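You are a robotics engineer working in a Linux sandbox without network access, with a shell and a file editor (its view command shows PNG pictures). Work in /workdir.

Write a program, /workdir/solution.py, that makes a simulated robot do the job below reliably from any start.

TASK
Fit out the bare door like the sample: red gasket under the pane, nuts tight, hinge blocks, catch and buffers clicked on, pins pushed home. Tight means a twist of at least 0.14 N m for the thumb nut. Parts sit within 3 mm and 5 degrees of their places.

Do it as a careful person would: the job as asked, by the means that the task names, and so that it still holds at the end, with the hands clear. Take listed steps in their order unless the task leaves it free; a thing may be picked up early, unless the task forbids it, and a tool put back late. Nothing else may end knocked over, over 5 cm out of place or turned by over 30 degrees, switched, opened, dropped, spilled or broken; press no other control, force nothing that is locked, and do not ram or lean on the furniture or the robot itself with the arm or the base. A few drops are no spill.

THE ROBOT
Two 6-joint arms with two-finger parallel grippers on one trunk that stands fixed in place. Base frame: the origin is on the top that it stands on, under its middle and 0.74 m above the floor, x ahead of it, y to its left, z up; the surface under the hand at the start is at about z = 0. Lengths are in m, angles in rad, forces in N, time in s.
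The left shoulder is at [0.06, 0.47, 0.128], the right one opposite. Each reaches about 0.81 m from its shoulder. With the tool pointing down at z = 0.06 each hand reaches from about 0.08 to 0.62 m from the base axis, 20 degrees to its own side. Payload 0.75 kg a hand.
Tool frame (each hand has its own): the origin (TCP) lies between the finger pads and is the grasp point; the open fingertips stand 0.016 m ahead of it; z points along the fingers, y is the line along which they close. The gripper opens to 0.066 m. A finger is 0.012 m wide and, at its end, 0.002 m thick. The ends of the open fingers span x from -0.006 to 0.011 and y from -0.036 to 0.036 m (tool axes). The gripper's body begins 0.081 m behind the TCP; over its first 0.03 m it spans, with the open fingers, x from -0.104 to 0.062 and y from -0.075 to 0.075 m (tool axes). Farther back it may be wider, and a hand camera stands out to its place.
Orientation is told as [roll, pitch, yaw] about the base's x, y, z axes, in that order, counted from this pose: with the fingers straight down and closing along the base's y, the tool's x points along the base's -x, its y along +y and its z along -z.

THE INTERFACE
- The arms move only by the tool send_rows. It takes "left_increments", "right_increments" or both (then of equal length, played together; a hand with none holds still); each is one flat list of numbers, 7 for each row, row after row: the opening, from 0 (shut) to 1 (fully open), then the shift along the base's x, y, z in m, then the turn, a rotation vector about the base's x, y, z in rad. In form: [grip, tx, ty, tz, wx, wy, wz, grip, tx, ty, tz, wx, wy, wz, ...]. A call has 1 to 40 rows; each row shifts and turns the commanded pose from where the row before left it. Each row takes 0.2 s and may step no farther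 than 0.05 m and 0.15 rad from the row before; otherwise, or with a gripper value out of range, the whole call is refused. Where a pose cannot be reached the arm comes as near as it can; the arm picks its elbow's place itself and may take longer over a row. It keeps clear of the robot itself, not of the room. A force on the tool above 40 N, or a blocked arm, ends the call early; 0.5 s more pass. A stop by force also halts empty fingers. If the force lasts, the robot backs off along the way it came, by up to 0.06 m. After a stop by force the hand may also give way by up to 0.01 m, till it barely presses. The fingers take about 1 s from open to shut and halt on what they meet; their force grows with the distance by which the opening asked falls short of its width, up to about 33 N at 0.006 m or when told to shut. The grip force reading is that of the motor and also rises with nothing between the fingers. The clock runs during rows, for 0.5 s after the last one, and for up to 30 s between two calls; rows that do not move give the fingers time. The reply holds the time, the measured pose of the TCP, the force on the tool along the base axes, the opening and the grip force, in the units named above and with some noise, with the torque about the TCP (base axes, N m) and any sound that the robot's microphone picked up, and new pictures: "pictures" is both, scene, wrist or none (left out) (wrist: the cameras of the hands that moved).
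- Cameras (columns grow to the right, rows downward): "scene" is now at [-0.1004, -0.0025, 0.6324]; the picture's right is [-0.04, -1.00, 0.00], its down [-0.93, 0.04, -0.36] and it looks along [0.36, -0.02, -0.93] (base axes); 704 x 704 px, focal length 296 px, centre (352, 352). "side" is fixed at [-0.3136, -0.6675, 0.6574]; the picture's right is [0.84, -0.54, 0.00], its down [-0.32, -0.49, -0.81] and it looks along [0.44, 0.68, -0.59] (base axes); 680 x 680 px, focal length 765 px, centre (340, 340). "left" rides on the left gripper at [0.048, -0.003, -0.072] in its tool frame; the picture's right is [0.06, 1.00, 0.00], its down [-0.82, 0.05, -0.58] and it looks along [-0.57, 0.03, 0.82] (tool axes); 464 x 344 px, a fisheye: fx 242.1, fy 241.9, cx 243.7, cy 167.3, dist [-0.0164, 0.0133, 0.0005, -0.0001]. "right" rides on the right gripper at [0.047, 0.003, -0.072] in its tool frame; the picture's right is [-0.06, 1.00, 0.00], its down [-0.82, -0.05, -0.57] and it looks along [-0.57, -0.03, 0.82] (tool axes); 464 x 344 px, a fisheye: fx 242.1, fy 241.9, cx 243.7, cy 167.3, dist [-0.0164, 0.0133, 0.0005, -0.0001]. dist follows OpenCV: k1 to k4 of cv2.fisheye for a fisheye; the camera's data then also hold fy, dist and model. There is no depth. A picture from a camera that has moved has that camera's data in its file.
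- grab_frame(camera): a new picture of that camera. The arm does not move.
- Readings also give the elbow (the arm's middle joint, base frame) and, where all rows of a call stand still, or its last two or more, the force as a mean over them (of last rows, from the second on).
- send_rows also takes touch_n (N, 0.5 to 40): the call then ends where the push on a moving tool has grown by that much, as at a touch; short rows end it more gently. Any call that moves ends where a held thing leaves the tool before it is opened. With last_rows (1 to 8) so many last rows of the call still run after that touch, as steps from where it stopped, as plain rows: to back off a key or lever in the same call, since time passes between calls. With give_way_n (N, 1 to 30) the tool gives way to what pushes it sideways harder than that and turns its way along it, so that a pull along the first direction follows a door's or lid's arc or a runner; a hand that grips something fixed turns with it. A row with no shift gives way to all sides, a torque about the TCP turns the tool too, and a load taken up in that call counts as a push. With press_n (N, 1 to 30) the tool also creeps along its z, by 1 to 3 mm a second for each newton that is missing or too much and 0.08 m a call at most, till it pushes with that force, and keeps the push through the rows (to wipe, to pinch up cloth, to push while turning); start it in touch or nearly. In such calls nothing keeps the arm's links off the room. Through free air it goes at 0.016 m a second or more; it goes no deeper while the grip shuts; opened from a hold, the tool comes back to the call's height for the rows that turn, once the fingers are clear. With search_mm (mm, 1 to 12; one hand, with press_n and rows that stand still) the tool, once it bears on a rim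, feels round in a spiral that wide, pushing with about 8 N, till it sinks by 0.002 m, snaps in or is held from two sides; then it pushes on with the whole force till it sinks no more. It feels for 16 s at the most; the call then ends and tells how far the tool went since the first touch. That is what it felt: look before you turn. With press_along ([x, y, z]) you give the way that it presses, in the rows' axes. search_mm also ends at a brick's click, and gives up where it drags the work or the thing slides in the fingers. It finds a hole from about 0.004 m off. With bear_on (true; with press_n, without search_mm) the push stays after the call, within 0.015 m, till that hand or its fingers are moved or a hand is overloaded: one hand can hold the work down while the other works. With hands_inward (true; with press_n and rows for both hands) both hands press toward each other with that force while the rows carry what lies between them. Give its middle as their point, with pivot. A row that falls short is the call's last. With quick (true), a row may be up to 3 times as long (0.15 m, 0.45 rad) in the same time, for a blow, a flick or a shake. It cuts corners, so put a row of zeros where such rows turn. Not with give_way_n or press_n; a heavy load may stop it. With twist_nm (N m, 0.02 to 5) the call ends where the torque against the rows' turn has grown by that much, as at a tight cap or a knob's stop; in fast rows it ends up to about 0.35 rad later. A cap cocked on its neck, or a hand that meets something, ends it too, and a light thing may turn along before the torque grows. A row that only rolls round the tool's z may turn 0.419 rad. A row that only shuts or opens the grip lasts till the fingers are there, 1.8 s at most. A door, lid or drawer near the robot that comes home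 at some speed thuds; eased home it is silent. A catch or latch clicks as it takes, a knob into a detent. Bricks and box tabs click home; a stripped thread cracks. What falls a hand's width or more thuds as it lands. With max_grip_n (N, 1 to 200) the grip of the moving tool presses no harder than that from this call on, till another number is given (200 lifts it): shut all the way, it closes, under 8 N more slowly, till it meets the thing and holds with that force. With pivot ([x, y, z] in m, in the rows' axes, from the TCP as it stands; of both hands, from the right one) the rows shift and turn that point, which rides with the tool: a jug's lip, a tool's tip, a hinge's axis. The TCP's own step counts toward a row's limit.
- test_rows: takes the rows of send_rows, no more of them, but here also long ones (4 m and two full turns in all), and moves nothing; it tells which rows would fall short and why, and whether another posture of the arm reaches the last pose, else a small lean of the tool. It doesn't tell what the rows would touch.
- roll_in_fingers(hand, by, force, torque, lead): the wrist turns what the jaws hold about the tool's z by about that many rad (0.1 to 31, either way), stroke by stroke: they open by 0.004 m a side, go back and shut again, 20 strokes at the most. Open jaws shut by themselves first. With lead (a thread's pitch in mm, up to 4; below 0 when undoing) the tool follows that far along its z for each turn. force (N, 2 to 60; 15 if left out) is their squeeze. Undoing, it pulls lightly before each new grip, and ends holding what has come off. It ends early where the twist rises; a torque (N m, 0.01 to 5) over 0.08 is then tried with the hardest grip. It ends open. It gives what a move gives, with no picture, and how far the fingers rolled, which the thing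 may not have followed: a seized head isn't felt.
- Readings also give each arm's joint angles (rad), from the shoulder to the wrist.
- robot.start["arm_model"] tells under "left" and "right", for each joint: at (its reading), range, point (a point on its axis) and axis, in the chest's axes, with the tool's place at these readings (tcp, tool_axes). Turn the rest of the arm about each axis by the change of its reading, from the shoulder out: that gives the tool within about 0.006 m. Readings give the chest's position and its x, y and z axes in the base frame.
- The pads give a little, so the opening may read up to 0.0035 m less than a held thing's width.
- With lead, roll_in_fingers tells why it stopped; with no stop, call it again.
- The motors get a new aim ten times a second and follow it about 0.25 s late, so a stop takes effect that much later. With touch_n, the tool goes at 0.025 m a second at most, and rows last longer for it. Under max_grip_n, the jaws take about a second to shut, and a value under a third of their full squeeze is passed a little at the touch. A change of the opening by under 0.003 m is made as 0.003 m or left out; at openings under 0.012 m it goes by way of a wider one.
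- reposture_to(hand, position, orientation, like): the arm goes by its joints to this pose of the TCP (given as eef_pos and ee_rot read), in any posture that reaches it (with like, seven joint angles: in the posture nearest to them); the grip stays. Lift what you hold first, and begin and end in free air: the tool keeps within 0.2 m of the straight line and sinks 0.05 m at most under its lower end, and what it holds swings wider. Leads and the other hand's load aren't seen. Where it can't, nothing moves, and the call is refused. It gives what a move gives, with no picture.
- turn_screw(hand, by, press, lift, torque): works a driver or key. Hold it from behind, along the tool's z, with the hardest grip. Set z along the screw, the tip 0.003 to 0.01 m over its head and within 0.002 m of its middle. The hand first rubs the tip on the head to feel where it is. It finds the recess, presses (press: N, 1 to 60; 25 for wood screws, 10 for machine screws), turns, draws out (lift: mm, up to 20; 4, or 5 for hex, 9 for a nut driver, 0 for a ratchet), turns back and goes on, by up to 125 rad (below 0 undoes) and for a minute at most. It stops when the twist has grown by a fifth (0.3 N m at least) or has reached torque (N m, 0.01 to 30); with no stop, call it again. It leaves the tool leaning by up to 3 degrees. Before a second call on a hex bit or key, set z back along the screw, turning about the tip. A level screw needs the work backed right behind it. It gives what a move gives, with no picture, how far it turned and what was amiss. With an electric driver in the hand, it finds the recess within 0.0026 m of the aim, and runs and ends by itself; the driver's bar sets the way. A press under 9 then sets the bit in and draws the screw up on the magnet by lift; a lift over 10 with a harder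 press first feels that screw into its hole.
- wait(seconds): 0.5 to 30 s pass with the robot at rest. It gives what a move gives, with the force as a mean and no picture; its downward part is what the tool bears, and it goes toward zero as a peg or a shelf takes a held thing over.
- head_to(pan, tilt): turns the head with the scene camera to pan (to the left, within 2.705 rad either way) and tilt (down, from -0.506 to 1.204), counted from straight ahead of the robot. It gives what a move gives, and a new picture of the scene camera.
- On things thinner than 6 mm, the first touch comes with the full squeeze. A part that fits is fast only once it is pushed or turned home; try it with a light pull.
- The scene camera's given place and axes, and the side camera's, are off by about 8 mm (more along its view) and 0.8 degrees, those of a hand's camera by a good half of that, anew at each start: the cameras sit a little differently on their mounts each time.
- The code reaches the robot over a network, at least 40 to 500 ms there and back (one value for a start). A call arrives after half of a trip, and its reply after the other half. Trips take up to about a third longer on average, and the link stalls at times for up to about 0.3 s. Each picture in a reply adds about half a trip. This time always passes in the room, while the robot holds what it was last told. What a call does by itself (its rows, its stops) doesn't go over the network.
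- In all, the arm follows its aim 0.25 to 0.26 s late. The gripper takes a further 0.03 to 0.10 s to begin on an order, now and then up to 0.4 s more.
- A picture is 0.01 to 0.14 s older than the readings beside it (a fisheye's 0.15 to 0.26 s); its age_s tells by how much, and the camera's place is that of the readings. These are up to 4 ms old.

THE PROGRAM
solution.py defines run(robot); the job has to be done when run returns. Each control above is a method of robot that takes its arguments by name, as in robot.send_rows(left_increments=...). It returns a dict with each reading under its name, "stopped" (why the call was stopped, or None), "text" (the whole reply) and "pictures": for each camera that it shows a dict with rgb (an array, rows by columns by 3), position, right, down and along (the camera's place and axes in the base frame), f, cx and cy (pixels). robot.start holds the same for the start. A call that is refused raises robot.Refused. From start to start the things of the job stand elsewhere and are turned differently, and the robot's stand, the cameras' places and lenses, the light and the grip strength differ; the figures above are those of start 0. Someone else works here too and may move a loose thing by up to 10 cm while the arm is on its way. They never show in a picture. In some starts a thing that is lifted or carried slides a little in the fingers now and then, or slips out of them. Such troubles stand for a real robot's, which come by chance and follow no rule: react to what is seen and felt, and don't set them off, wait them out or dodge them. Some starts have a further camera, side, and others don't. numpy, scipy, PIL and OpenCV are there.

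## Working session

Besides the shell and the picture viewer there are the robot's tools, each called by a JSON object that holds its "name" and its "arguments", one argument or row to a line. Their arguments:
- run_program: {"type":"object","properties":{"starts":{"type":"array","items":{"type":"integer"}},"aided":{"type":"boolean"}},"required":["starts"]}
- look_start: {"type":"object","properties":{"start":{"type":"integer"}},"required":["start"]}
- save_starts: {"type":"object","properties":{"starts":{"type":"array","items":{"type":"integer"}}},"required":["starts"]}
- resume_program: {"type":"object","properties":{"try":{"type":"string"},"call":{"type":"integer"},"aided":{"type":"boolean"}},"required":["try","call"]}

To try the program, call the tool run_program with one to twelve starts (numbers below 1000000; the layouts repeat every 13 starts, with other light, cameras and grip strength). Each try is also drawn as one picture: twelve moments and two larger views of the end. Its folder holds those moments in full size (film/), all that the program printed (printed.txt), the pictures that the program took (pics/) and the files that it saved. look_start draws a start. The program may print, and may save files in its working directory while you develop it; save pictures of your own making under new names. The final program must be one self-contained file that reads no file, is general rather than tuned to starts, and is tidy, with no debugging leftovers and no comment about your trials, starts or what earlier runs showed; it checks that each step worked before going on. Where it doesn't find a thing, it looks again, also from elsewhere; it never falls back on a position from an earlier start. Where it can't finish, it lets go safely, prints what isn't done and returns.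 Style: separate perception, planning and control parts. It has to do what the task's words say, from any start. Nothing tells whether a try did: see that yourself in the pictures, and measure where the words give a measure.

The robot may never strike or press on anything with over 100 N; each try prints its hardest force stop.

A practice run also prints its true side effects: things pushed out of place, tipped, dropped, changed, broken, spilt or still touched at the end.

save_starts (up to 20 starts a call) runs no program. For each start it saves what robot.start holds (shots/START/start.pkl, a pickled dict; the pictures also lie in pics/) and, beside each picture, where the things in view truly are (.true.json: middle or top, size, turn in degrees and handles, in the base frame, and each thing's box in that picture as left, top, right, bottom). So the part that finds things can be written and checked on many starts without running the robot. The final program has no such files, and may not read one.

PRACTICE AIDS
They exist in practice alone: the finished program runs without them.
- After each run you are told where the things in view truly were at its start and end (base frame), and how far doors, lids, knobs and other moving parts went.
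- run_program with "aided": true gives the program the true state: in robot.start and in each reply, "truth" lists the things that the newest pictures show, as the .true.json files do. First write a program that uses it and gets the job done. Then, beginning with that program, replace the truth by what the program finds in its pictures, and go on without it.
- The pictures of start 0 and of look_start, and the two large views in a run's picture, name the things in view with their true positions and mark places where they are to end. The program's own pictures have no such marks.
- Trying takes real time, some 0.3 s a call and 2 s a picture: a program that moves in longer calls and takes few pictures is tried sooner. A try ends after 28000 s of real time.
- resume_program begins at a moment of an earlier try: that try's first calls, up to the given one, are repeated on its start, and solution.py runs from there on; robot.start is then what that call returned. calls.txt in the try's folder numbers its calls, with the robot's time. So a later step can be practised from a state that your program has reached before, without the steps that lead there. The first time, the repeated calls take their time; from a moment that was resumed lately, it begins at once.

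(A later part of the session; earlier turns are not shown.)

```bash
cd /workdir; ls; wc -l src/*.py tools/*.py exp/*.py; cat src/10_base.py
```

```text
exp
old
pics
py
runs
shots
solution.py
src
start0
tools
view
   212 src/10_base.py
   279 src/20_view.py
   123 src/30_calib.py
   129 src/35_parts.py
   188 src/40_plan.py
   189 src/50_control.py
   392 src/60_skills.py
    50 src/70_job.py
     7 tools/build.py
  1535 tools/core.py
    52 tools/devtail.py
    31 tools/kin.py
    25 tools/lg.py
    17 tools/mont.py
     7 tools/paintview.py
    18 tools/pics.py
    34 tools/probe.py
    77 tools/vis.py
    32 exp/e1.py
    32 exp/e1run.py
   130 exp/e2.py
    30 exp/e3.py
    30 exp/e4.py
    53 exp/j1.py
  3672 total
"""Fit out the bare housing door like the sample.

Perception  finds the door and the parts in pictures, and learns from the door's rim and from the
            fingers where each hand and its camera truly are.
Planning    chooses the hand, its turn and a free spot to pass a part over.
Control     moves the soft arms to true poses, and picks, places, screws and pushes.

Poses are 4 x 4 matrices. The door's frame has x along the door, y toward its hinges and z up from the bench.
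"""
from copy import copy
from dataclasses import dataclass, replace

import cv2
import numpy as np
from scipy.spatial.transform import Rotation

cv2.setNumThreads(1)

SIDES = ("left", "right")
UP = np.array([0.0, 0.0, 1.0])


class Trouble(Exception):
    """A step did not work out."""


# ======================================================================================================
# Geometry
# ======================================================================================================

def turn_matrix(vector):
    return cv2.Rodrigues(np.asarray(vector, float))[0]


def turn_vector(matrix):
    return Rotation.from_matrix(matrix).as_rotvec()


def frame(place=(0, 0, 0), turn=(0, 0, 0)):
    """A pose from a place and either a rotation vector or a rotation matrix."""
    pose = np.eye(4)
    pose[:3, :3] = turn if np.ndim(turn) == 2 else turn_matrix(turn)
    pose[:3, 3] = place
    return pose


def flat(x, y, z=0.0, yaw=0.0):
    return frame((x, y, z), (0, 0, yaw))


def inverse(pose):
    return frame(-pose[:3, :3].T @ pose[:3, 3], pose[:3, :3].T)


def apply(pose, points):
    return np.asarray(points) @ pose[:3, :3].T + pose[:3, 3]


def raised(pose, height):
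    return frame((0, 0, height)) @ pose


def nudged(pose, twist):
    """The pose shifted and turned about its own origin, along the outer axes."""
    return frame(pose[:3, 3] + twist[:3], turn_matrix(twist[3:]) @ pose[:3, :3])


def gap(start, goal):
    """The twist that nudges start to goal."""
    return np.r_[goal[:3, 3] - start[:3, 3], turn_vector(goal[:3, :3] @ start[:3, :3].T)]


def yaw_of(pose):
    return np.arctan2(pose[1, 0], pose[0, 0])


def wrap(angle, period=2 * np.pi):
    return (angle + period / 2) % period - period / 2


def length(vector):
    return np.linalg.norm(vector, axis=-1)


def unit(vectors):
    return vectors / (length(vectors)[..., None] + 1e-12)


def slopes(function, at, step=1e-6):
    """A function's value and its Jacobian."""
    value = function(at)
    return value, np.stack([(function(at + step * e) - value) / step for e in np.eye(len(at))], 1)


FINGERS_DOWN = frame(turn=np.diag([-1.0, 1.0, -1.0]))


def hand_pose(x, y, z, yaw):
    """Fingers straight down; the camera looks along the heading yaw."""
    return flat(x, y, z, yaw) @ FINGERS_DOWN


class Chain:
    """The joints of one arm, as its motors read them."""

    MOVING = [0, 1, 3, 4, 5, 6]

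    def __init__(self, start, side):
        model, chest = start["arm_model"][side], np.array(start["chest position"])
        self.zero = np.array(model["at"])[self.MOVING]
        self.points = np.array(model["point"])[self.MOVING] + chest
        self.axes = unit(np.array(model["axis"])[self.MOVING])
        self.limits = np.array(model["range"])[self.MOVING]
        axes = Rotation.from_matrix(np.array(model["tool_axes"]).T).as_matrix()
        self.tool = frame(np.array(model["tcp"]) + chest, axes)
        self.shoulder = self.points[1]

    def walk(self, joints):
        """The tool's pose and its Jacobian."""
        turn, shift, points, axes = np.eye(3), np.zeros(3), [], []
        for point, axis, angle in zip(self.points, self.axes, joints - self.zero):
            points.append(turn @ point + shift)
            axes.append(turn @ axis)
            turn = turn @ turn_matrix(axis * angle)
            shift = points[-1] - turn @ point
        pose = frame(shift, turn) @ self.tool
        return pose, np.vstack([np.cross(axes, pose[:3, 3] - np.array(points)).T, np.array(axes).T])

    def pose(self, joints):
        return self.walk(joints)[0]

    def solve(self, goal, joints):
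        """The joints, near the given ones, that bring the tool to the goal or close to it."""
        joints = np.array(joints, float)
        for _ in range(40):
            pose, jacobian = self.walk(joints)
            error = gap(pose, goal)
            if np.abs(error).max() < 1e-6:
                break
            step = np.linalg.solve(jacobian.T @ jacobian + 1e-6 * np.eye(6), jacobian.T @ error)
            joints += step / max(1.0, np.abs(step).max() / 0.4)
            joints[2] = max(joints[2], 0.3)
        return joints


# ======================================================================================================
# What the things look like
# ======================================================================================================

DOOR_HALF = np.array([0.125, 0.07])
WINDOW_HALF = np.array([0.05, 0.02])
FLOOR_Z, RIM_Z, STUD_Z = 0.002, 0.0145, 0.032
TIP = 0.016                 # the fingertips stand this far ahead of the TCP
FULL_OPENING = 0.066

# Straight edges of a finger's outline in the tool frame, y from its inner face: tip, back and ridge.
FINGER_EDGES = 1e-3 * np.array([[[6.0, -0.3, 19.6], [-3.0, 0.13, 13.3]],
                                [[-3.0, 0.33, 11.4], [-21.6, 5.52, -38.9]],
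                                [[8.7, 2.97, 13.2], [15.9, 18.9, -23.2]]])


@dataclass(frozen=True)
class Kind:
    """A kind of part. Its frame lies in the middle of its foot, with x along its length."""
    name: str
    paint: str
    size: tuple
    tips: float             # how far above its foot the fingertips stand when they hold it
    rest: float = 0.0       # the height of its foot on its wooden rack, if it has one
    round: bool = False
    layers: tuple = ((1, 0), (1, 1))    # the scale and the relative height of the sections that show

    @property
    def bodies(self):
        """The corners of the convex bodies that make up its outline."""
        half, height = np.array(self.size[:2]) / 2, self.size[2]
        angles = np.linspace(0, 2 * np.pi, 32, endpoint=False)
        circle = np.c_[np.cos(angles), np.sin(angles)]
        if self is PIN:
            return [np.vstack([np.c_[np.full(32, x), circle * radius + [0, half[1]]] for x in ends])
                    for radius, ends in ((half[1], (-PIN_HEAD / 2, PIN_HEAD / 2)), (0.0028, (PIN_HEAD / 2, PIN_TIP)))]
        ring = (circle if self.round else np.array([[1, 1], [-1, 1], [-1, -1], [1, -1]])) * half
        return [np.vstack([np.c_[ring * scale, np.full(len(ring), share * height)] for scale, share in self.layers])]

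    def lying_on(self, ground):
        """Its height and tilt on a ground of this paint."""
        if ground == "wood":
            return frame((0, 0, self.rest))
        return frame((0, 0, GROUNDS[ground]), (0, PIN_DROOP * (self is PIN), 0))


GROUNDS = {"mat": 0.0, "steel": FLOOR_Z, "green": 0.012}    # heights of the bench, the door's floor and its pane
PIN_HEAD, PIN_TIP = 0.012, 0.044    # a pin's frame lies under the middle of its head, x toward its tip
PIN_DROOP = 0.08                    # the tilt of a pin that lies on a flat ground

GASKET = Kind("gasket", "red", (0.116, 0.052, 0.004), 0.0, rest=0.016)
PANE = Kind("pane", "green", (0.116, 0.052, 0.006), 0.001, rest=0.016)
BAR = Kind("glazing bar", "blue", (0.104, 0.020, 0.008), 0.002)
NUT = Kind("thumb nut", "brass", (0.020, 0.020, 0.014), 0.004, round=True, layers=((1, 0.95), (1, 1)))
BLOCK = Kind("hinge block", "black", (0.024, 0.018, 0.033), 0.016)
CATCH = Kind("catch", "white", (0.036, 0.014, 0.018), 0.006)
BUFFER = Kind("buffer", "black", (0.015, 0.015, 0.018), 0.007, round=True, layers=((1, 0), (1, 0.8), (0.8, 1)))
PIN = Kind("hinge pin", "chrome", (0.050, 0.012, 0.012), 0.002, rest=0.014)
KINDS = (GASKET, PANE, BAR, NUT, BLOCK, CATCH, BUFFER, PIN)


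@dataclass(eq=False)
class Part:
    """A loose part, and the paint of the ground that it lies on."""
    kind: Kind
    pose: np.ndarray
    ground: str
```

```bash
cd /workdir; cat src/20_view.py src/30_calib.py
```

```text
# ======================================================================================================
# Perception: pictures
# ======================================================================================================

class View:
    """A picture with its lens, the pose it was taken from, and its colours sorted by paint."""

    def __init__(self, picture):
        self.rgb = picture["rgb"].astype(np.float32)
        self.focal = np.array([picture["f"], picture.get("fy", picture["f"])])
        self.centre = np.array([picture["cx"], picture["cy"]])
        self.fisheye = np.array(picture["dist"]) if picture.get("model") == "fisheye" else None
        axes = np.array([picture["right"], picture["down"], picture["along"]]).T
        self.pose = frame(picture["position"], Rotation.from_matrix(axes).as_matrix())
        self.clear = np.ones(self.rgb.shape[:2], np.float32)    # 0 where the robot's own fingers are
        self.paints = {}

    def project(self, points, pose=None):
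        pose = self.pose if pose is None else pose
        local = (np.asarray(points) - pose[:3, 3]) @ pose[:3, :3]
        if self.fisheye is None:
            return local[..., :2] / np.maximum(local[..., 2:], 1e-3) * self.focal + self.centre
        radius = length(local[..., :2]) + 1e-12
        angle = np.arctan2(radius, local[..., 2])
        bent = angle * np.polyval(np.r_[self.fisheye[::-1], 1], np.minimum(angle, 1.5) ** 2)
        return local[..., :2] * (bent / radius)[..., None] * self.focal + self.centre

    def shows(self, pixels, margin=3):
        size = np.array(self.rgb.shape[1::-1])
        return np.all((pixels > margin) & (pixels < size - 1 - margin), axis=-1)

    @staticmethod
    def sample(image, pixels):
        grid = np.clip(pixels, -9, 9999).reshape(len(pixels), -1, 2).astype(np.float32)
        values = cv2.remap(image, grid[..., 0], grid[..., 1], cv2.INTER_LINEAR)
        return values.reshape(pixels.shape[:-1] + image.shape[2:])

    def paint(self, name):
        """Where the picture shows this paint, from 0 to 1."""
        if not self.paints:
            self.paints = sort_paints(self.rgb)
        return self.paints[name]

    def level(self, name):
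        """An image that falls where one steps off a thing of this paint."""
        red, green, blue = np.moveaxis(self.rgb, -1, 0)
        if name == "chrome":
            return self.rgb.min(-1) - self.rgb.max(-1)
        return {"steel": red, "white": red, "black": -green, "brass": 2 * red - blue, "blue": blue - green,
                "red": red - green, "green": green - np.maximum(red, blue)}[name]

    def trace(self, pixels, normals, reach, paint, beyond=None):
        """Follow each outward normal to where the paint ends. Gives these pixels and which were found."""
        steps = np.arange(-reach - 5, reach + 5.01, 0.5)
        across = normals[:, ::-1] * [1, -1]
        line = pixels[:, None] + steps[None, :, None] * normals[:, None]

        def profile(image):
            return sum(self.sample(image, line + k * across[:, None]) for k in (-1, 0, 1)) / 3

        def window(values, first, last):
            return np.mean([values[:, spots + k] for k in range(first, last + 1)], 0)

        spots = np.arange(10, len(steps) - 10)
        inner = profile(self.paint(paint))
        outer = profile(self.paint(beyond)) if beyond else 1 - inner
        level = profile(np.ascontiguousarray(self.level(paint)))
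        fall = window(level, -2, -1) - window(level, 1, 2)
        fitting = np.minimum(1, 2.5 * window(inner, -6, -1)) * window(outer, 4, 8)
        merit = np.where(fitting > 0.7, np.clip(fall, 0, None) ** 0.5, 0) / (1 + (steps[spots] / reach) ** 2)
        rows, best = np.arange(len(pixels)), merit.argmax(1)
        near = spots[best][:, None] + np.arange(-5, 5)
        drop = np.maximum(level[rows[:, None], near] - level[rows[:, None], near + 1], 0)
        drop = np.maximum(drop - 0.4 * drop.max(1, keepdims=True), 0) + 1e-9
        found = pixels + ((drop * (steps[near] + 0.25)).sum(1) / drop.sum(1))[:, None] * normals
        clear = np.minimum(self.sample(self.clear, found), self.sample(self.clear, found + 2 * normals)) > 0.99
        return found, (merit.max(1) > 0) & (fall[rows, best] > 8) & self.shows(found) & clear

    def outline(self, kind, pose):
        """The convex outline, in pixels, of a part at this pose."""
        return cv2.convexHull(self.project(apply(pose, np.vstack(kind.bodies))).astype(np.float32))[:, 0]

    def without(self, kind, pose):
        """This view with a part blanked out."""
        view = copy(self)
        cover = cv2.fillConvexPoly(np.zeros_like(self.clear), np.round(self.outline(kind, pose)).astype(np.int32), 1)
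        view.clear = self.clear * (1 - cv2.dilate(cover, np.ones((7, 7), np.uint8)))
        return view

    def normals(self, points, along, outward, pose=None):
        """Pixels of points on edges, and the edges' outward normals in the picture."""
        pixels = self.project(points, pose)
        normals = unit((self.project(points + 1e-4 * along, pose) - pixels)[:, ::-1] * [1, -1])
        side = np.sum(normals * (self.project(points + 1e-4 * outward, pose) - pixels), 1)
        return pixels, normals * np.where(side < 0, -1, 1)[:, None]


def sort_paints(rgb):
    """Masks of the paints on the bench, judged against the green of its mat."""
    red, green, blue = np.moveaxis(cv2.GaussianBlur(rgb, (0, 0), 0.7), -1, 0)
    greenness = (green - red) / (green + red + 8)
    blueness = (blue - green) / (blue + green + 8)
    matlike = (greenness > 0.1) & (greenness < 0.42) & (blueness > -0.22) & (blueness < -0.02) & (green > 55)
    enough = matlike.sum() > 300
    mat_green = np.median(green[matlike]) if enough else 125.0
    mat_greenness = np.median(greenness[matlike]) if enough else 0.25
    mat_blueness = np.median(blueness[matlike]) if enough else -0.12
    greenish = greenness > 0.55 * mat_greenness
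    blue_paint = (blueness > 0.1) & (greenness > 0.1) & (blue > 0.45 * mat_green)
    green_paint = greenish & (blueness < mat_blueness - 0.11) & (green > 0.4 * mat_green)
    black = (green < 0.42 * mat_green) | (~greenish & (green < 0.9 * mat_green))
    warm = (greenness < 0.08) & (red - blue > 0.16 * red + 8)
    red_paint = (greenness < -0.16) & (red - green > 1.2 * (green - blue) + 8)
    grey = ~greenish & ~warm & ~blue_paint
    masks = {"mat": greenish & ~blue_paint & ~green_paint & (green > 0.36 * mat_green),
             "steel": grey & (green > 0.55 * mat_green),
             "white": ~greenish & ~blue_paint & (green > 0.6 * mat_green) & (red - blue < 0.25 * red + 8),
             "black": black & ~warm & ~blue_paint & ~green_paint,
             "chrome": grey,
             "wood": warm & ~red_paint,
             "brass": (warm & ~red_paint) | (grey & (green > 1.15 * mat_green)),
             "red": red_paint,
             "blue": blue_paint,
             "green": green_paint}
    return {name: mask.astype(np.float32) for name, mask in masks.items()}


def bench_grid(centre, half, cell):
    """Points of a level grid: rows run along x, columns along y."""
    x, y = (c + np.arange(-round(h / cell), round(h / cell) + 1) * cell for c, h in zip(centre, half))
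    return np.stack(np.meshgrid(x, y, [0.0], indexing="ij"), -1)[:, :, 0]


def door_edges(window):
    """Points on the door's rim, and on its window: places, directions, outward normals, side numbers."""
    rows = []
    outlines = [(DOOR_HALF, RIM_Z, 1, 0.002)] + [(WINDOW_HALF, FLOOR_Z, -1, 0.005)] * window
    for half, height, facing, corner in outlines:
        for axis in (0, 1):
            for sign in (1, -1):
                along, outward = np.eye(3)[1 - axis], np.eye(3)[axis] * sign
                number = rows[-1][-1] + 1 if rows else 0
                for s in np.arange(corner - half[1 - axis], half[1 - axis] - corner + 1e-9, 0.002):
                    place = outward * half[axis] + along * s + UP * height
                    rows.append(np.r_[place, along, outward * facing, number])
    rows = np.array(rows)
    return rows[:, :3], rows[:, 3:6], rows[:, 6:9], rows[:, 9].astype(int)


def search_door(view, centre, reach, yaws):
    """The door's likeliest pose within reach of centre, and how much of its rim was seen (0 to 1)."""
    cell = 0.002
    grid = bench_grid(centre, np.array(reach) + 0.16, cell)
    pixels = view.project(grid + UP * RIM_Z)
    steel, mat = (view.sample(view.paint(name), pixels) for name in ("steel", "mat"))
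    points, _, outward, _ = door_edges(window=False)
    best = (-1.0, None)
    for yaw in yaws:
        score = -0.5
        for image, offset in ((steel - mat, -0.005), (mat - steel, 0.005)):
            template = np.zeros((161, 161), np.float32)
            cells = np.round(apply(flat(0, 0, 0, yaw), points + offset * outward) / cell).astype(int) + 80
            np.add.at(template, (cells[:, 0], cells[:, 1]), 0.5 / len(points))
            score = score + 0.25 + cv2.matchTemplate(image, template, cv2.TM_CCORR)
        row, column = np.unravel_index(score.argmax(), score.shape)
        if score.max() > best[0]:
            best = (score.max(), flat(*grid[row + 80, column + 80, :2], 0, yaw))
    return best[1], best[0]


def finger_edges(width):
    """Points on the outline of both fingers in the tool frame, as door_edges gives them."""
    rows = []
    for sign in (-1, 1):
        for (a, b), count, outward in zip(FINGER_EDGES, (6, 24, 20), ((0, -1, 0), (0, -1, 0), (1, 0, 0))):
            mirror, number = np.array([1, sign, 1]), rows[-1][-1] + 1 if rows else 0
            for s in np.linspace(0, 1, count):
                place = (a + s * (b - a) + [0, width / 2, 0]) * mirror
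                rows.append(np.r_[place, unit(b - a) * mirror, outward * mirror, number])
    rows = np.array(rows)
    return rows[:, :3], rows[:, 3:6], rows[:, 6:9], rows[:, 9].astype(int)


def finger_cover(view, mount, width):
    """1 where a hand's camera sees past the fingers, 0 on them and on the hand behind them."""
    clear = cv2.circle(np.zeros(view.rgb.shape[:2], np.uint8), view.centre.astype(int).tolist(), 245, 1, -1)
    _, back, ridge = FINGER_EDGES
    knuckle = 1e-3 * np.array([[18, 25, -31], [23, 28, -37], [23, 200, -38], [-20, 200, -80]])
    corners = np.vstack([back[::-1], [[-0.0013, 0, TIP], [0.0082, 0, TIP]], ridge, knuckle,
                         [[-0.04, 0, -0.08], [-0.04, -width / 2, -0.062], [-0.025, 0.006, -0.048]]])
    outline = np.vstack([np.linspace(a, b, 8) for a, b in zip(corners, np.roll(corners, -1, 0))])
    for sign in (-1, 1):
        pixels = view.project((outline + [0, width / 2, 0]) * [1, sign, 1], mount)
        cv2.fillPoly(clear, [np.round(pixels).astype(np.int32)], 0)
    return cv2.erode(clear, np.ones((3, 3), np.uint8)).astype(np.float32)


def robust_fit(misfit, groups, mean, covariance, start, blur):
    """Most likely values for edge misfits (pixels) and a Gaussian prior; also their covariance.

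    All points share an unknown bias, and each group another one; points far off count for little."""
    count, biases = len(mean), groups.max() + 2
    member = np.c_[np.eye(biases - 1)[groups], np.ones(len(groups))]
    prior = np.diag(np.r_[np.zeros(count), np.full(biases - 1, 0.3 ** -2), 0.6 ** -2])
    prior[:count, :count] = np.linalg.inv(covariance)
    values, centre = np.r_[start, np.zeros(biases)], np.r_[mean, np.zeros(biases)]
    for scale in (2 * blur, blur, blur):
        errors, jacobian = misfit(values[:count])
        errors, jacobian = errors + member @ values[count:], np.hstack([jacobian, member])
        weights = 1 / (scale ** 2 + errors ** 2)
        information = jacobian.T @ (jacobian * weights[:, None]) + prior
        values = values - np.linalg.solve(information, jacobian.T @ (weights * errors) + prior @ (values - centre))
    return values[:count], np.linalg.inv(information)[:count, :count], misfit(values[:count])[0] + values[-1]


def part_edges(kind, eye):
    """Points on a part's outline as seen from a place in its own frame, as door_edges gives them."""
    bodies = kind.bodies
    ahead = unit(np.vstack(bodies).mean(0) - eye)
    across = np.linalg.svd(ahead[None])[2][1:]

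    def flatten(points):
        return (1e3 * ((points - eye) @ across.T) / ((points - eye) @ ahead)[..., None]).astype(np.float32)

    hulls = [body[cv2.convexHull(flatten(body), returnPoints=False)[:, 0]] for body in bodies]
    rows, spacing = [], max(0.0007, kind.size[1] / 30)
    for number, hull in enumerate(hulls):
        others = [flatten(other) for other in hulls if other is not hull]
        for a, b in zip(hull, np.roll(hull, -1, 0)):
            count = max(1, int(length(b - a) / spacing))
            shares = (np.arange(count) + 0.5) / count
            direction = flatten(b) - flatten(a)
            group = 8 * number + int(np.round(np.arctan2(*direction) / (np.pi / 4))) % 8
            for point in a + shares[:, None] * (b - a):
                if all(cv2.pointPolygonTest(other, flatten(point).tolist(), True) < -8 for other in others):
                    rows.append(np.r_[point, unit(b - a), point - bodies[number].mean(0), group])
    rows = np.array(rows)
    return rows[:, :3], rows[:, 3:6], rows[:, 6:9], rows[:, 9].astype(int)


@dataclass
class Fit:
    """Values at which a model's edges fall where a picture shows them."""
    values: np.ndarray
    covariance: np.ndarray
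    surprise: float         # their squared distance from the prior, in its own spreads
    shown: np.ndarray       # how many points of each side are in clear view
    support: np.ndarray     # how many of them agree

    @property
    def share(self):
        return self.support.sum() / max(self.shown.sum(), 1)


def fit_edges(view, edges, camera_of, mean, covariance, paint, beyond, reaches, least):
    """Fit values, for which camera_of gives the camera's pose in the model's frame. None if it is not seen."""
    points, along, outward, groups = edges
    values = mean
    for reach in reaches:
        pixels, normals = view.normals(points, along, outward, camera_of(values))
        found, seen = view.trace(pixels, normals, reach, paint, beyond)
        if seen.sum() < least:
            return None

        def misfit(at):
            camera = camera_of(at)
            errors, by_twist = slopes(lambda twist: np.sum(
                (view.project(points[seen], nudged(camera, twist)) - found[seen]) * normals[seen], 1), np.zeros(6))
            return errors, by_twist @ slopes(lambda x: gap(camera, camera_of(x)), at)[1]

        values, narrowed, errors = robust_fit(misfit, groups[seen], mean, covariance, values, max(0.5, reach / 6))
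    close = np.abs(errors) < 1.4
    if close.sum() < max(least, 0.6 * len(close)):
        return None
    in_view = view.shows(pixels) & (view.sample(view.clear, pixels + 2 * normals) > 0.99)
    return Fit(values, narrowed, (values - mean) @ np.linalg.solve(covariance, values - mean),
               *(np.bincount(some, minlength=groups.max() + 1) for some in (groups[in_view], groups[seen][close])))


# ======================================================================================================
# Perception: where the hands, their cameras and the door truly are
# ======================================================================================================

class Calibration:
    """A Kalman filter over each arm's joint errors, its camera's mount, the door's pose and that of a part."""

    OFFSETS, SAG, MOUNT, DRIFT = slice(0, 6), 6, slice(7, 13), slice(13, 19)
    ARM_SPREAD = np.r_[0.02, 0.015, 0.015, 0.04, 0.04, 0.04, 0.01, [0.005] * 3, [0.007] * 3,
                       [0.0006] * 3, [0.003] * 3]
    DOOR, PART = np.arange(38, 41), np.arange(41, 44)

    def __init__(self, start):
        self.chains = {side: Chain(start, side) for side in SIDES}
        self.slots = {side: np.arange(19) + 19 * i for i, side in enumerate(SIDES)}
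        self.mounts = {side: inverse(read_pose(start, side)) @ View(start["pictures"][side]).pose for side in SIDES}
        self.state = np.zeros(44)
        self.covariance = np.diag(np.r_[self.ARM_SPREAD, self.ARM_SPREAD, np.ones(6)] ** 2)
        self.window_open = True

    @property
    def door(self):
        return self.place(self.DOOR)

    def place(self, thing):
        x, y, yaw = self.state[thing]
        return flat(x, y, 0, yaw)

    def assume(self, thing, pose, spread, turn):
        """Begin anew with the door or a part at about this pose."""
        self.state[thing] = pose[0, 3], pose[1, 3], yaw_of(pose)
        self.covariance[thing] = self.covariance[:, thing] = 0
        self.doubt(thing, spread, turn)

    def doubt(self, thing, spread, turn):
        self.covariance[thing, thing] += np.array([spread, spread, turn]) ** 2

    def travelled(self, side, joint_change):
        """The small posture-bound part of the error is forgotten as the arm moves on."""
        keep = np.exp(-length(joint_change * [1, 1, 1, 1, 1, 0.3]) / 0.6 - 0.01)
        drift = self.slots[side][self.DRIFT]
        self.state[drift] *= keep
        self.covariance[drift] *= keep
        self.covariance[:, drift] *= keep
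        self.covariance[drift, drift] += (1 - keep ** 2) * self.ARM_SPREAD[self.DRIFT] ** 2

    def joint_errors(self, own, joints):
        stretch = np.sin(joints[1] + 0.2) + np.sin(joints[1] + joints[2]) - 1.5
        return own[self.OFFSETS] + own[self.SAG] * stretch * np.eye(6)[1]

    def tool(self, side, joints, own=None):
        own = self.state[self.slots[side]] if own is None else own
        return nudged(self.chains[side].pose(joints + self.joint_errors(own, joints)), own[self.DRIFT])

    def mount(self, side, own=None):
        own = self.state[self.slots[side]] if own is None else own
        return nudged(self.mounts[side], own[self.MOUNT])

    def camera(self, side, joints):
        return self.tool(side, joints) @ self.mount(side)

    def joints_for(self, side, goal, near):
        """The joint readings at which the tool truly stands at the goal."""
        own = self.state[self.slots[side]]
        true = self.chains[side].solve(nudged(goal, -own[self.DRIFT]), near + self.joint_errors(own, near))
        return true - self.joint_errors(own, true - self.joint_errors(own, near))

    def adopt(self, slots, values, covariance):
        """Take over sharper values for some slots of the state, and let the rest follow."""
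        spread = self.covariance[np.ix_(slots, slots)]
        gain = self.covariance[:, slots] @ np.linalg.inv(spread)
        self.state = self.state + gain @ (values - self.state[slots])
        self.covariance = self.covariance - gain @ (spread - covariance) @ gain.T
        self.covariance = (self.covariance + self.covariance.T) / 2

    def learn(self, view, slots, edges, camera_of, *looks, plausible=lambda fit: True):
        """Fit some slots of the state to a picture. None if it does not show what is expected."""
        fit = fit_edges(view, edges, camera_of, self.state[slots], self.covariance[np.ix_(slots, slots)], *looks)
        self.last = fit  #DEV
        if fit is None or fit.surprise > 50 or not plausible(fit):
            return None
        self.adopt(slots, fit.values, fit.covariance)
        return fit

    def learn_fingers(self, view, side, width):
        return self.learn(view, self.slots[side][self.MOUNT], finger_edges(width),
                          lambda twist: nudged(self.mounts[side], twist), "black", None, (30, 20, 10, 5, 3), 60)

    def seen_from(self, side, joints, thing, lie=np.eye(4)):
        """The slots on which the camera's pose in a thing's frame depends, and that pose as their function."""
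        def camera_of(values):
            camera = self.tool(side, joints, values[:19]) @ self.mount(side, values[:19])
            return inverse(flat(*values[19:21], 0, values[21]) @ lie) @ camera

        return np.r_[self.slots[side], thing], camera_of

    def learn_roughly(self, side, joints, seen):
        """Take in that the door seems to stand at about this pose to a hand's camera."""
        slots, camera_of = self.seen_from(side, joints, self.DOOR)
        camera, spread = self.camera(side, joints), self.covariance[np.ix_(slots, slots)]
        error, rates = slopes(lambda values: gap(seen, camera @ inverse(camera_of(values)))[[0, 1, 5]], self.state[slots])
        gain = spread @ rates.T @ np.linalg.inv(rates @ spread @ rates.T + np.diag([0.004, 0.004, 0.03]) ** 2)
        self.adopt(slots, self.state[slots] - gain @ error, spread - gain @ rates @ spread)

    def learn_door(self, view, side, joints, reaches=(8, 4, 3)):
        def whole(fit):
            return not np.any((fit.shown[:4] >= 25) & (fit.support[:4] < 0.15 * fit.shown[:4]))

        slots, camera_of = self.seen_from(side, joints, self.DOOR)
        return self.learn(view, slots, door_edges(self.window_open), camera_of, "steel", "mat", reaches, 30,
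                          plausible=whole)

    def learn_part(self, view, side, joints, kind, ground):
        slots, camera_of = self.seen_from(side, joints, self.PART, kind.lying_on(ground))
        edges = part_edges(kind, camera_of(self.state[slots])[:3, 3])
        return self.learn(view, slots, edges, camera_of, kind.paint, None, (6, 3, 2), 0.25 * len(edges[0]))


def read_pose(reply, side):
    turn = Rotation.from_euler("xyz", reply[side + "_ee_rot"]).as_matrix()
    return frame(reply[side + "_eef_pos"], turn) @ FINGERS_DOWN
```

```bash
cd /workdir; cat src/35_parts.py src/40_plan.py
```

```text
# ======================================================================================================
# Perception: the loose parts and the bench
# ======================================================================================================

def footprints(view, kind, centre, half, cell, height):
    """Outlines on the bench, in m, of the spots above which a thing of this paint and height may stand."""
    grid = bench_grid(centre, half, cell)
    image = view.paint(kind.paint) * view.clear
    levels = {PIN: (0.5,), NUT: (0.9,)}.get(kind, (0.1, 0.5, 0.9))
    cover = 1.0
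    for level in levels:
        pixels = view.project(grid + UP * (height + level * kind.size[2]))
        cover = np.minimum(cover, view.sample(image, pixels) * view.shows(pixels, 0))
    mask = (cover > 0.4).astype(np.uint8)
    bridge = max(1, int((0.006 if kind in (GASKET, PANE) else 0.002) / cell / 2)) * 2 + 1
    mask = cv2.morphologyEx(mask, cv2.MORPH_CLOSE, np.ones((bridge, bridge), np.uint8))
    contours, _ = cv2.findContours(mask, cv2.RETR_EXTERNAL, cv2.CHAIN_APPROX_NONE)
    return [grid[contour[:, 0, 1], contour[:, 0, 0], :2] for contour in contours if len(contour) > 8]


def head_first(middle, outline):
    """The frame of a pin, from the pose of its middle and its outline."""
    local = apply(inverse(middle), np.c_[outline, np.zeros(len(outline))])
    ends = [np.ptp(local[sign * local[:, 0] > 0.008, 1]) for sign in (-1, 1)]
    return middle @ flat(0, 0, 0, 0 if ends[0] > ends[1] else np.pi) @ flat((PIN_HEAD - PIN.size[0]) / 2, 0)


def ground_round(view, kind, pose, grounds):
    """The paint that surrounds a part in the picture, or None if it is none of the grounds."""
    hull = view.outline(kind, pose)
    ring = np.vstack([np.linspace(a, b, 2 + int(length(b - a)))[1:] for a, b in zip(hull, np.roll(hull, -1, 0))])
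    ring = ring + 5 * unit(ring - hull.mean(0))
    clear = view.sample(view.clear, ring) * view.shows(ring, 0)
    shares = [np.sum(view.sample(view.paint(ground), ring) * clear) / (clear.sum() + 1) for ground in grounds]
    return grounds[np.argmax(shares)] if max(shares) > 0.35 and sum(shares) > 0.55 else None


def spot_parts(view, kind, centre, half, grounds=("mat",)):
    """The parts of a kind that a picture shows within a rectangle, roughly placed, the best match first."""
    grounds = [ground for ground in grounds + ("wood",) * bool(kind.rest) if ground != kind.paint]
    blur = length(view.pose[:3, 3] - np.r_[centre, 0]) / view.focal[0]
    cell, found = float(np.clip(blur / 2, 0.0005, 0.001)), []
    glare = 1.6 * blur * (kind.paint in ("white", "chrome"))
    for ground in grounds:
        lie = kind.lying_on(ground)
        for outline in footprints(view, kind, centre, np.array(half) + kind.size[0] / 2, cell, lie[2, 3]):
            middle, sides, angle = cv2.minAreaRect((1e3 * outline).astype(np.float32))
            size = np.array(kind.size[:2])
            misfit = length((np.sort(sides)[::-1] / 1e3 + cell - glare - size) / (0.0012 + blur + 0.04 * size))
            if misfit < 2.2:
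                pose = flat(*np.array(middle) / 1e3, 0, np.radians(angle) + np.pi / 2 * (sides[1] > sides[0]))
                pose = (head_first(pose, outline) if kind is PIN else pose) @ lie
                if ground_round(view, kind, pose, grounds) == ground:
                    found.append((misfit, Part(kind, pose, ground)))
    return [part for _, part in sorted(found, key=lambda entry: entry[0])]


def fit_pose(view, kind, pose, spread, reaches=(5, 3, 2)):
    """How a part truly lies, as a twist along its own axes from the pose where it is thought to be."""
    def camera_of(twist):
        return inverse(pose @ nudged(np.eye(4), twist)) @ view.pose

    edges = part_edges(kind, camera_of(np.zeros(6))[:3, 3])
    spread = np.r_[spread[:5], 1e-4 if kind.round else spread[5]]
    return fit_edges(view, edges, camera_of, np.zeros(6), np.diag(spread ** 2), kind.paint, None, reaches,
                     0.12 * len(edges[0]))


def on_door(door, points, margin=0.0):
    return np.all(np.abs(apply(inverse(door), points)[..., :2]) < DOOR_HALF + margin, axis=-1)


class Bench:
    """What the head's camera shows: the loose parts and the stand of the sample."""

    CENTRE, HALF = (0.19, 0.0), (0.29, 0.48)

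    def __init__(self, picture, door):
        view = View(picture)
        self.camera = self.true_camera(view, door)
        self.parts = []
        self.update(picture, door)
        view.pose = self.camera
        self.stand = self.find_stand(view, door)

    @staticmethod
    def true_camera(view, door):
        """The camera's pose, corrected by the door's rim."""
        seen = search_door(view, door[:2, 3], (0.04, 0.04), yaw_of(door) + np.radians(np.arange(-4, 5)))[0]
        rough = frame((door - seen)[:3, 3]) @ view.pose
        fit = fit_edges(view, door_edges(window=False), lambda twist: inverse(door) @ nudged(rough, twist), np.zeros(6),
                        np.diag([0.008, 0.008, 0.02, 0.015, 0.015, 0.03]) ** 2, "steel", "mat", (5, 3, 2), 100)
        return nudged(rough, fit.values) if fit else rough

    def patches(self, view, paint, height):
        """The points on the bench, patch by patch, above which a paint shows at some height."""
        grid = bench_grid(self.CENTRE, self.HALF, 0.002)
        mask = (view.sample(view.paint(paint), view.project(grid + UP * height)) > 0.5).astype(np.uint8)
        count, labels = cv2.connectedComponents(cv2.morphologyEx(mask, cv2.MORPH_OPEN, np.ones((3, 3), np.uint8)))
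        return [grid[labels == label] for label in range(1, count)]

    def find_stand(self, view, door):
        """The front edge (x) and the two sides (y) of the white stand behind the door."""
        points = np.vstack([patch for patch in self.patches(view, "white", RIM_Z) if len(patch) > 1500])
        behind = (points[:, 0] > door[0, 3] + 0.05) & (np.abs(points[:, 1] - door[1, 3]) < 0.3)
        points = points[behind & ~on_door(door, points, 0.008)]
        if len(points) < 500:
            return door[0, 3] + 0.13, door[1, 3] - 0.2, door[1, 3] + 0.2
        front = np.percentile(points[:, 0], 1)
        return front, *np.percentile(points[points[:, 0] < front + 0.04, 1], (1, 99))

    def update(self, picture, door):
        """List the parts beside the door. Pins are too thin to be made out from here, but their cradle is not."""
        view = View(picture)
        view.pose = self.camera
        parts = [part for kind in KINDS if kind is not PIN for part in spot_parts(view, kind, self.CENTRE, self.HALF)]
        for patch in self.patches(view, "wood", 0.004):
            if all(65 < side < 125 for side in cv2.minAreaRect((1e3 * patch[:, :2]).astype(np.float32))[1]):
                parts += [Part(PIN, frame(patch.mean(0)) @ PIN.lying_on("wood"), "wood") for _ in range(2)]
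        self.parts = [part for part in parts if not on_door(door, part.pose[:3, 3])]

    def forget(self, part):
        """Strike the listed part that is likeliest to be this one."""
        near = [other for other in self.parts
                if other.kind is part.kind and length((other.pose - part.pose)[:2, 3]) < 0.12]
        if near and part.ground in ("mat", "wood"):
            self.parts.remove(min(near, key=lambda other: length((other.pose - part.pose)[:2, 3])))


# ======================================================================================================
# Planning
# ======================================================================================================

@dataclass(frozen=True, eq=False)
class Seat:
    """Where a part belongs, in the door's frame."""
    kind: Kind
    place: tuple
    entry: float = 0.0          # how far short of its place the part first meets its guides
    yaws: tuple = (0, np.pi)    # the turns at which it may be brought in, the better ones first

    def pose(self, yaw=None):
        return flat(*self.place, self.yaws[0] if yaw is None else yaw)

    def __str__(self):
        return f"{self.kind.name} at ({1e3 * self.place[0]:.0f}, {1e3 * self.place[1]:.0f}) mm on the door"


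ACROSS = (np.pi / 2, -np.pi / 2)
SLANTED = (np.pi / 4, -np.pi / 4, 3 * np.pi / 4, -3 * np.pi / 4)
ANY = tuple(np.radians(np.arange(0, 360, 30)))

SEATS = (Seat(GASKET, (0, 0, 0.002), 0.008), Seat(PANE, (0, 0, 0.006), 0.005),
         *(Seat(BAR, (0, v, 0.012), 0.020) for v in (0.031, -0.031)),
         *(Seat(NUT, (u, v, 0.020), 0.012, ANY) for u in (0.036, -0.036) for v in (0.031, -0.031)),
         *(Seat(BLOCK, (u, 0.052, 0.002), 0.007) for u in (-0.098, 0.098)),
         Seat(CATCH, (0, -0.057, 0.002), 0.007),
         *(Seat(BUFFER, (u, v, 0.002), 0.009, yaws + SLANTED)
           for u in (0.104, -0.104) for v, yaws in ((0, (0, np.pi)), (-0.052, ACROSS))),
         *(Seat(PIN, (u, 0.052, 0.020), PIN_TIP - PIN_HEAD / 2, (yaw,)) for u, yaw in ((-0.08, np.pi), (0.08, 0))))

REACH = 0.565               # from the shoulder to the wrist, seen from above
WRIST = 0.2                 # from the wrist to the TCP
CARRY_Z = 0.085             # the TCP's height on its way
PAD_X = 0.003               # the middle of the pads in the tool frame

# Points on the widest parts of the hand, in the tool frame: its rail, its bracket and its camera.
HULL = 1e-3 * np.array([[x, y, -81] for x in (-30, 16, 62) for y in (-75, -38, 0, 38, 75)]
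                       + [[x, y, z] for x, z in ((-104, -81), (-67, -81), (75, -60)) for y in (-20, 20)])


@dataclass(frozen=True)
class Grasp:
    """A way to hold a part: turned about the upright, and leaning about the line along which the fingers close."""
    kind: Kind
    turn: float = 0.0
    lean: float = 0.0

    @property
    def crosswise(self):
        """Whether the fingers hold other sides than those that stay free on the door."""
        return not self.kind.round and abs(np.sin(self.turn)) > 0.5

    @property
    def width(self):
        if self.kind is PIN:
            return 0.006
        return self.kind.size[0 if (self.kind is CATCH) != self.crosswise else 1]

    @property
    def opening(self):
        return min(self.width + 0.014, FULL_OPENING)

    @property
    def final(self):
        """Whether the part can go to its seat in this grasp."""
        return not self.crosswise and (not self.lean or self.kind in (GASKET, PANE, BAR))

    @property
    def tool(self):
        """The tool's pose in the part's frame. A pin is held by its shaft, its tip under the camera."""
        along, yaw = {PIN: (0.015, np.pi), CATCH: (0, np.pi / 2)}.get(self.kind, (0, 0))
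        pads = flat(along, 0, self.kind.tips + 0.005 * abs(self.lean), yaw + self.turn) @ frame(turn=(0, self.lean, 0))
        return pads @ FINGERS_DOWN @ frame((0 if self.kind is NUT else -PAD_X, 0, -TIP))


def grasps_of(kind):
    turns = ANY if kind.round else (0, np.pi) + ACROSS if kind in (BLOCK, CATCH) else (0,) if kind is PIN else (0, np.pi)
    return [Grasp(kind, turn, lean) for turn in turns for lean in (0, 0.3, -0.3, 0.55, -0.55)]


def hover(pose, height=CARRY_Z):
    return raised(pose, height - pose[2, 3])


def reaches(arm, pose):
    """Whether the pose lies within the arm's length and the turn of its wrist."""
    return (length(apply(pose, (0, 0, -WRIST))[:2] - arm.chain.shoulder[:2]) < REACH
            and abs(arm.joints_for(pose)[5]) < 2.85)


def stand_clearance(stand, pose):
    """How far the hand keeps from the sloping stand and the sample on it."""
    front, right, left = stand
    x, y, z = apply(pose, HULL).T
    return np.max([(z - 0.075 - 1.19 * (x - front)) / 1.55, right - y, y - left], axis=0).min()


def awkwardness(arm, stand, pose):
    """The cost of a pose: near the stand, the mast or the arm's own foot, or with far to turn. Infinite if barred."""
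    room = stand_clearance(stand, pose)
    if room < 0.004 or not reaches(arm, pose):
        return np.inf
    hull = apply(pose, HULL)[:, :2]
    rooms = np.array([room, length(hull).min() - 0.02, length(hull - arm.chain.shoulder[:2]).min() - 0.06])
    return 60 * np.maximum(0.025 - rooms, 0).sum() + 0.15 * abs(arm.joints_for(pose)[5] - arm.joints[5])


def crowding(view, part, grasp):
    """The share of the ground under the open fingers that other things take up in a picture."""
    steps = np.linspace(0, 0.02, 9)
    spots = np.array([(x, sign * (grasp.opening / 2 - 0.003 + step), TIP)
                      for step in steps for x in (-0.007, -0.002, 0.003, 0.008, 0.013) for sign in (-1, 1)])
    spots = apply(part.pose @ grasp.tool, spots) * [1, 1, 0] + UP * (part.pose[2, 3] + 0.003)
    pixels = view.project(spots)
    free = np.maximum(view.sample(view.paint(part.ground), pixels), view.sample(view.paint("mat"), pixels))
    known = view.sample(view.without(part.kind, part.pose).clear, pixels) * view.shows(pixels)
    return np.average((1 - free) * known, weights=np.repeat(np.linspace(3, 0.5, len(steps)), 10))


def plan_route(arm, stand, goal, opening, height=CARRY_Z):
    """Poses that lead over the things on the bench to above the goal; None if the arm cannot get down to it."""
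    here = arm.pose
    lift = [hover(here, height)] if here[2, 3] < height - 0.01 else []
    open_spot = np.array([0.2, np.sign(arm.chain.shoulder[1]) * 0.22, 0.14])
    detour = [hover(here, max(here[2, 3], 0.12)), frame(open_spot, here[:3, :3]), frame(open_spot, goal[:3, :3]),
              hover(goal, 0.12)]
    margin = [goal] + [frame((x, y, -0.01)) @ goal for x, y in 0.004 * np.array([(1, 1), (-1, 1), (-1, -1), (1, -1)])]
    if length((goal - here)[:2, 3]) < 0.01 and length(gap(here, goal)[3:]) < 0.1:
        lift = []
    for route in (lift + [hover(goal, height)], detour + [hover(goal, height)]):
        path = arm.path(route, 0.04, 0.3)
        if (min(stand_clearance(stand, arm.chain.pose(joints)) for joints in path[len(path) // 4:]) > 0
                and arm.can_follow(route + margin, opening)):
            return route
    return None


def best_of(arm, stand, options, opening, height=CARRY_Z):
    """The cheapest of (choice, tool pose, extra cost) that the arm gets to, and the route; None if there is none."""
    costs = [awkwardness(arm, stand, pose) + extra for _, pose, extra in options]
    for index in np.argsort(costs)[:16]:
        choice, pose, _ = options[index]
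        route = np.isfinite(costs[index]) and plan_route(arm, stand, pose, opening(choice), height)
        if route:
            return choice, route
    return None


def plan_grasp(arm, stand, part, view=None, height=CARRY_Z):
    options = [(grasp, part.pose @ grasp.tool,
                3 * (not grasp.final) + 4 * abs(grasp.lean) + (15 * crowding(view, part, grasp) if view else 0))
               for grasp in grasps_of(part.kind)]
    return best_of(arm, stand, options, lambda grasp: grasp.opening, height)


def plan_seating(arm, stand, door, seat, held):
    """The turn at which a part that lies so in the hand is brought to its seat, and the route there."""
    options = [(yaw, door @ seat.pose(yaw) @ inverse(held), 1.5 * (seat.kind is BUFFER and yaw in SLANTED))
               for yaw in seat.yaws]
    if seat.kind is PIN:    # the hand goes as far as the block
        options = [(yaw, door @ seat.pose(yaw) @ flat(-0.014, 0) @ inverse(held), 0) for yaw in seat.yaws]
    return best_of(arm, stand, options, lambda _: Grasp(seat.kind).opening)


def passing_seat(kind, door, arms):
    """A spot between the glazing bars where one hand can lay a part for another."""
    def stretch(u):
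        return max(length(apply(door, (u, 0, 0))[:2] - arm.chain.shoulder[:2]) for arm in arms)

    middle = min(np.linspace(-1, 1, 9) * (0.014 if kind in (PIN, BLOCK) else 0.03), key=stretch)
    return Seat(kind, (middle, 0, GROUNDS["green"]), 0, (0, np.pi) if kind in (PIN, CATCH) else ACROSS)


def plan_hold(arm, stand, spot, other):
    """A pose, leaning away from the other hand's pose, at which the shut fingers press on a spot; and the route."""
    away = unit((spot - other[:3, 3]) * [1, 1, 0])
    options = []
    for lean in (0.5, 0.65):
        for yaw in ANY:
            pose = frame(spot, lean * np.cross(UP, away)) @ hand_pose(0, 0, 0, yaw) @ frame((-PAD_X, 0, -TIP))
            hull = apply(pose, HULL)
            apart = length(hull[:, None] - apply(other, HULL)).min()
            options.append((pose, pose, 100 * max(0.06 - apart, 0) + 200 * max(0.05 - hull[:, 2].min(), 0) + lean))
    return best_of(arm, stand, options, lambda _: 0, 0.11)
```

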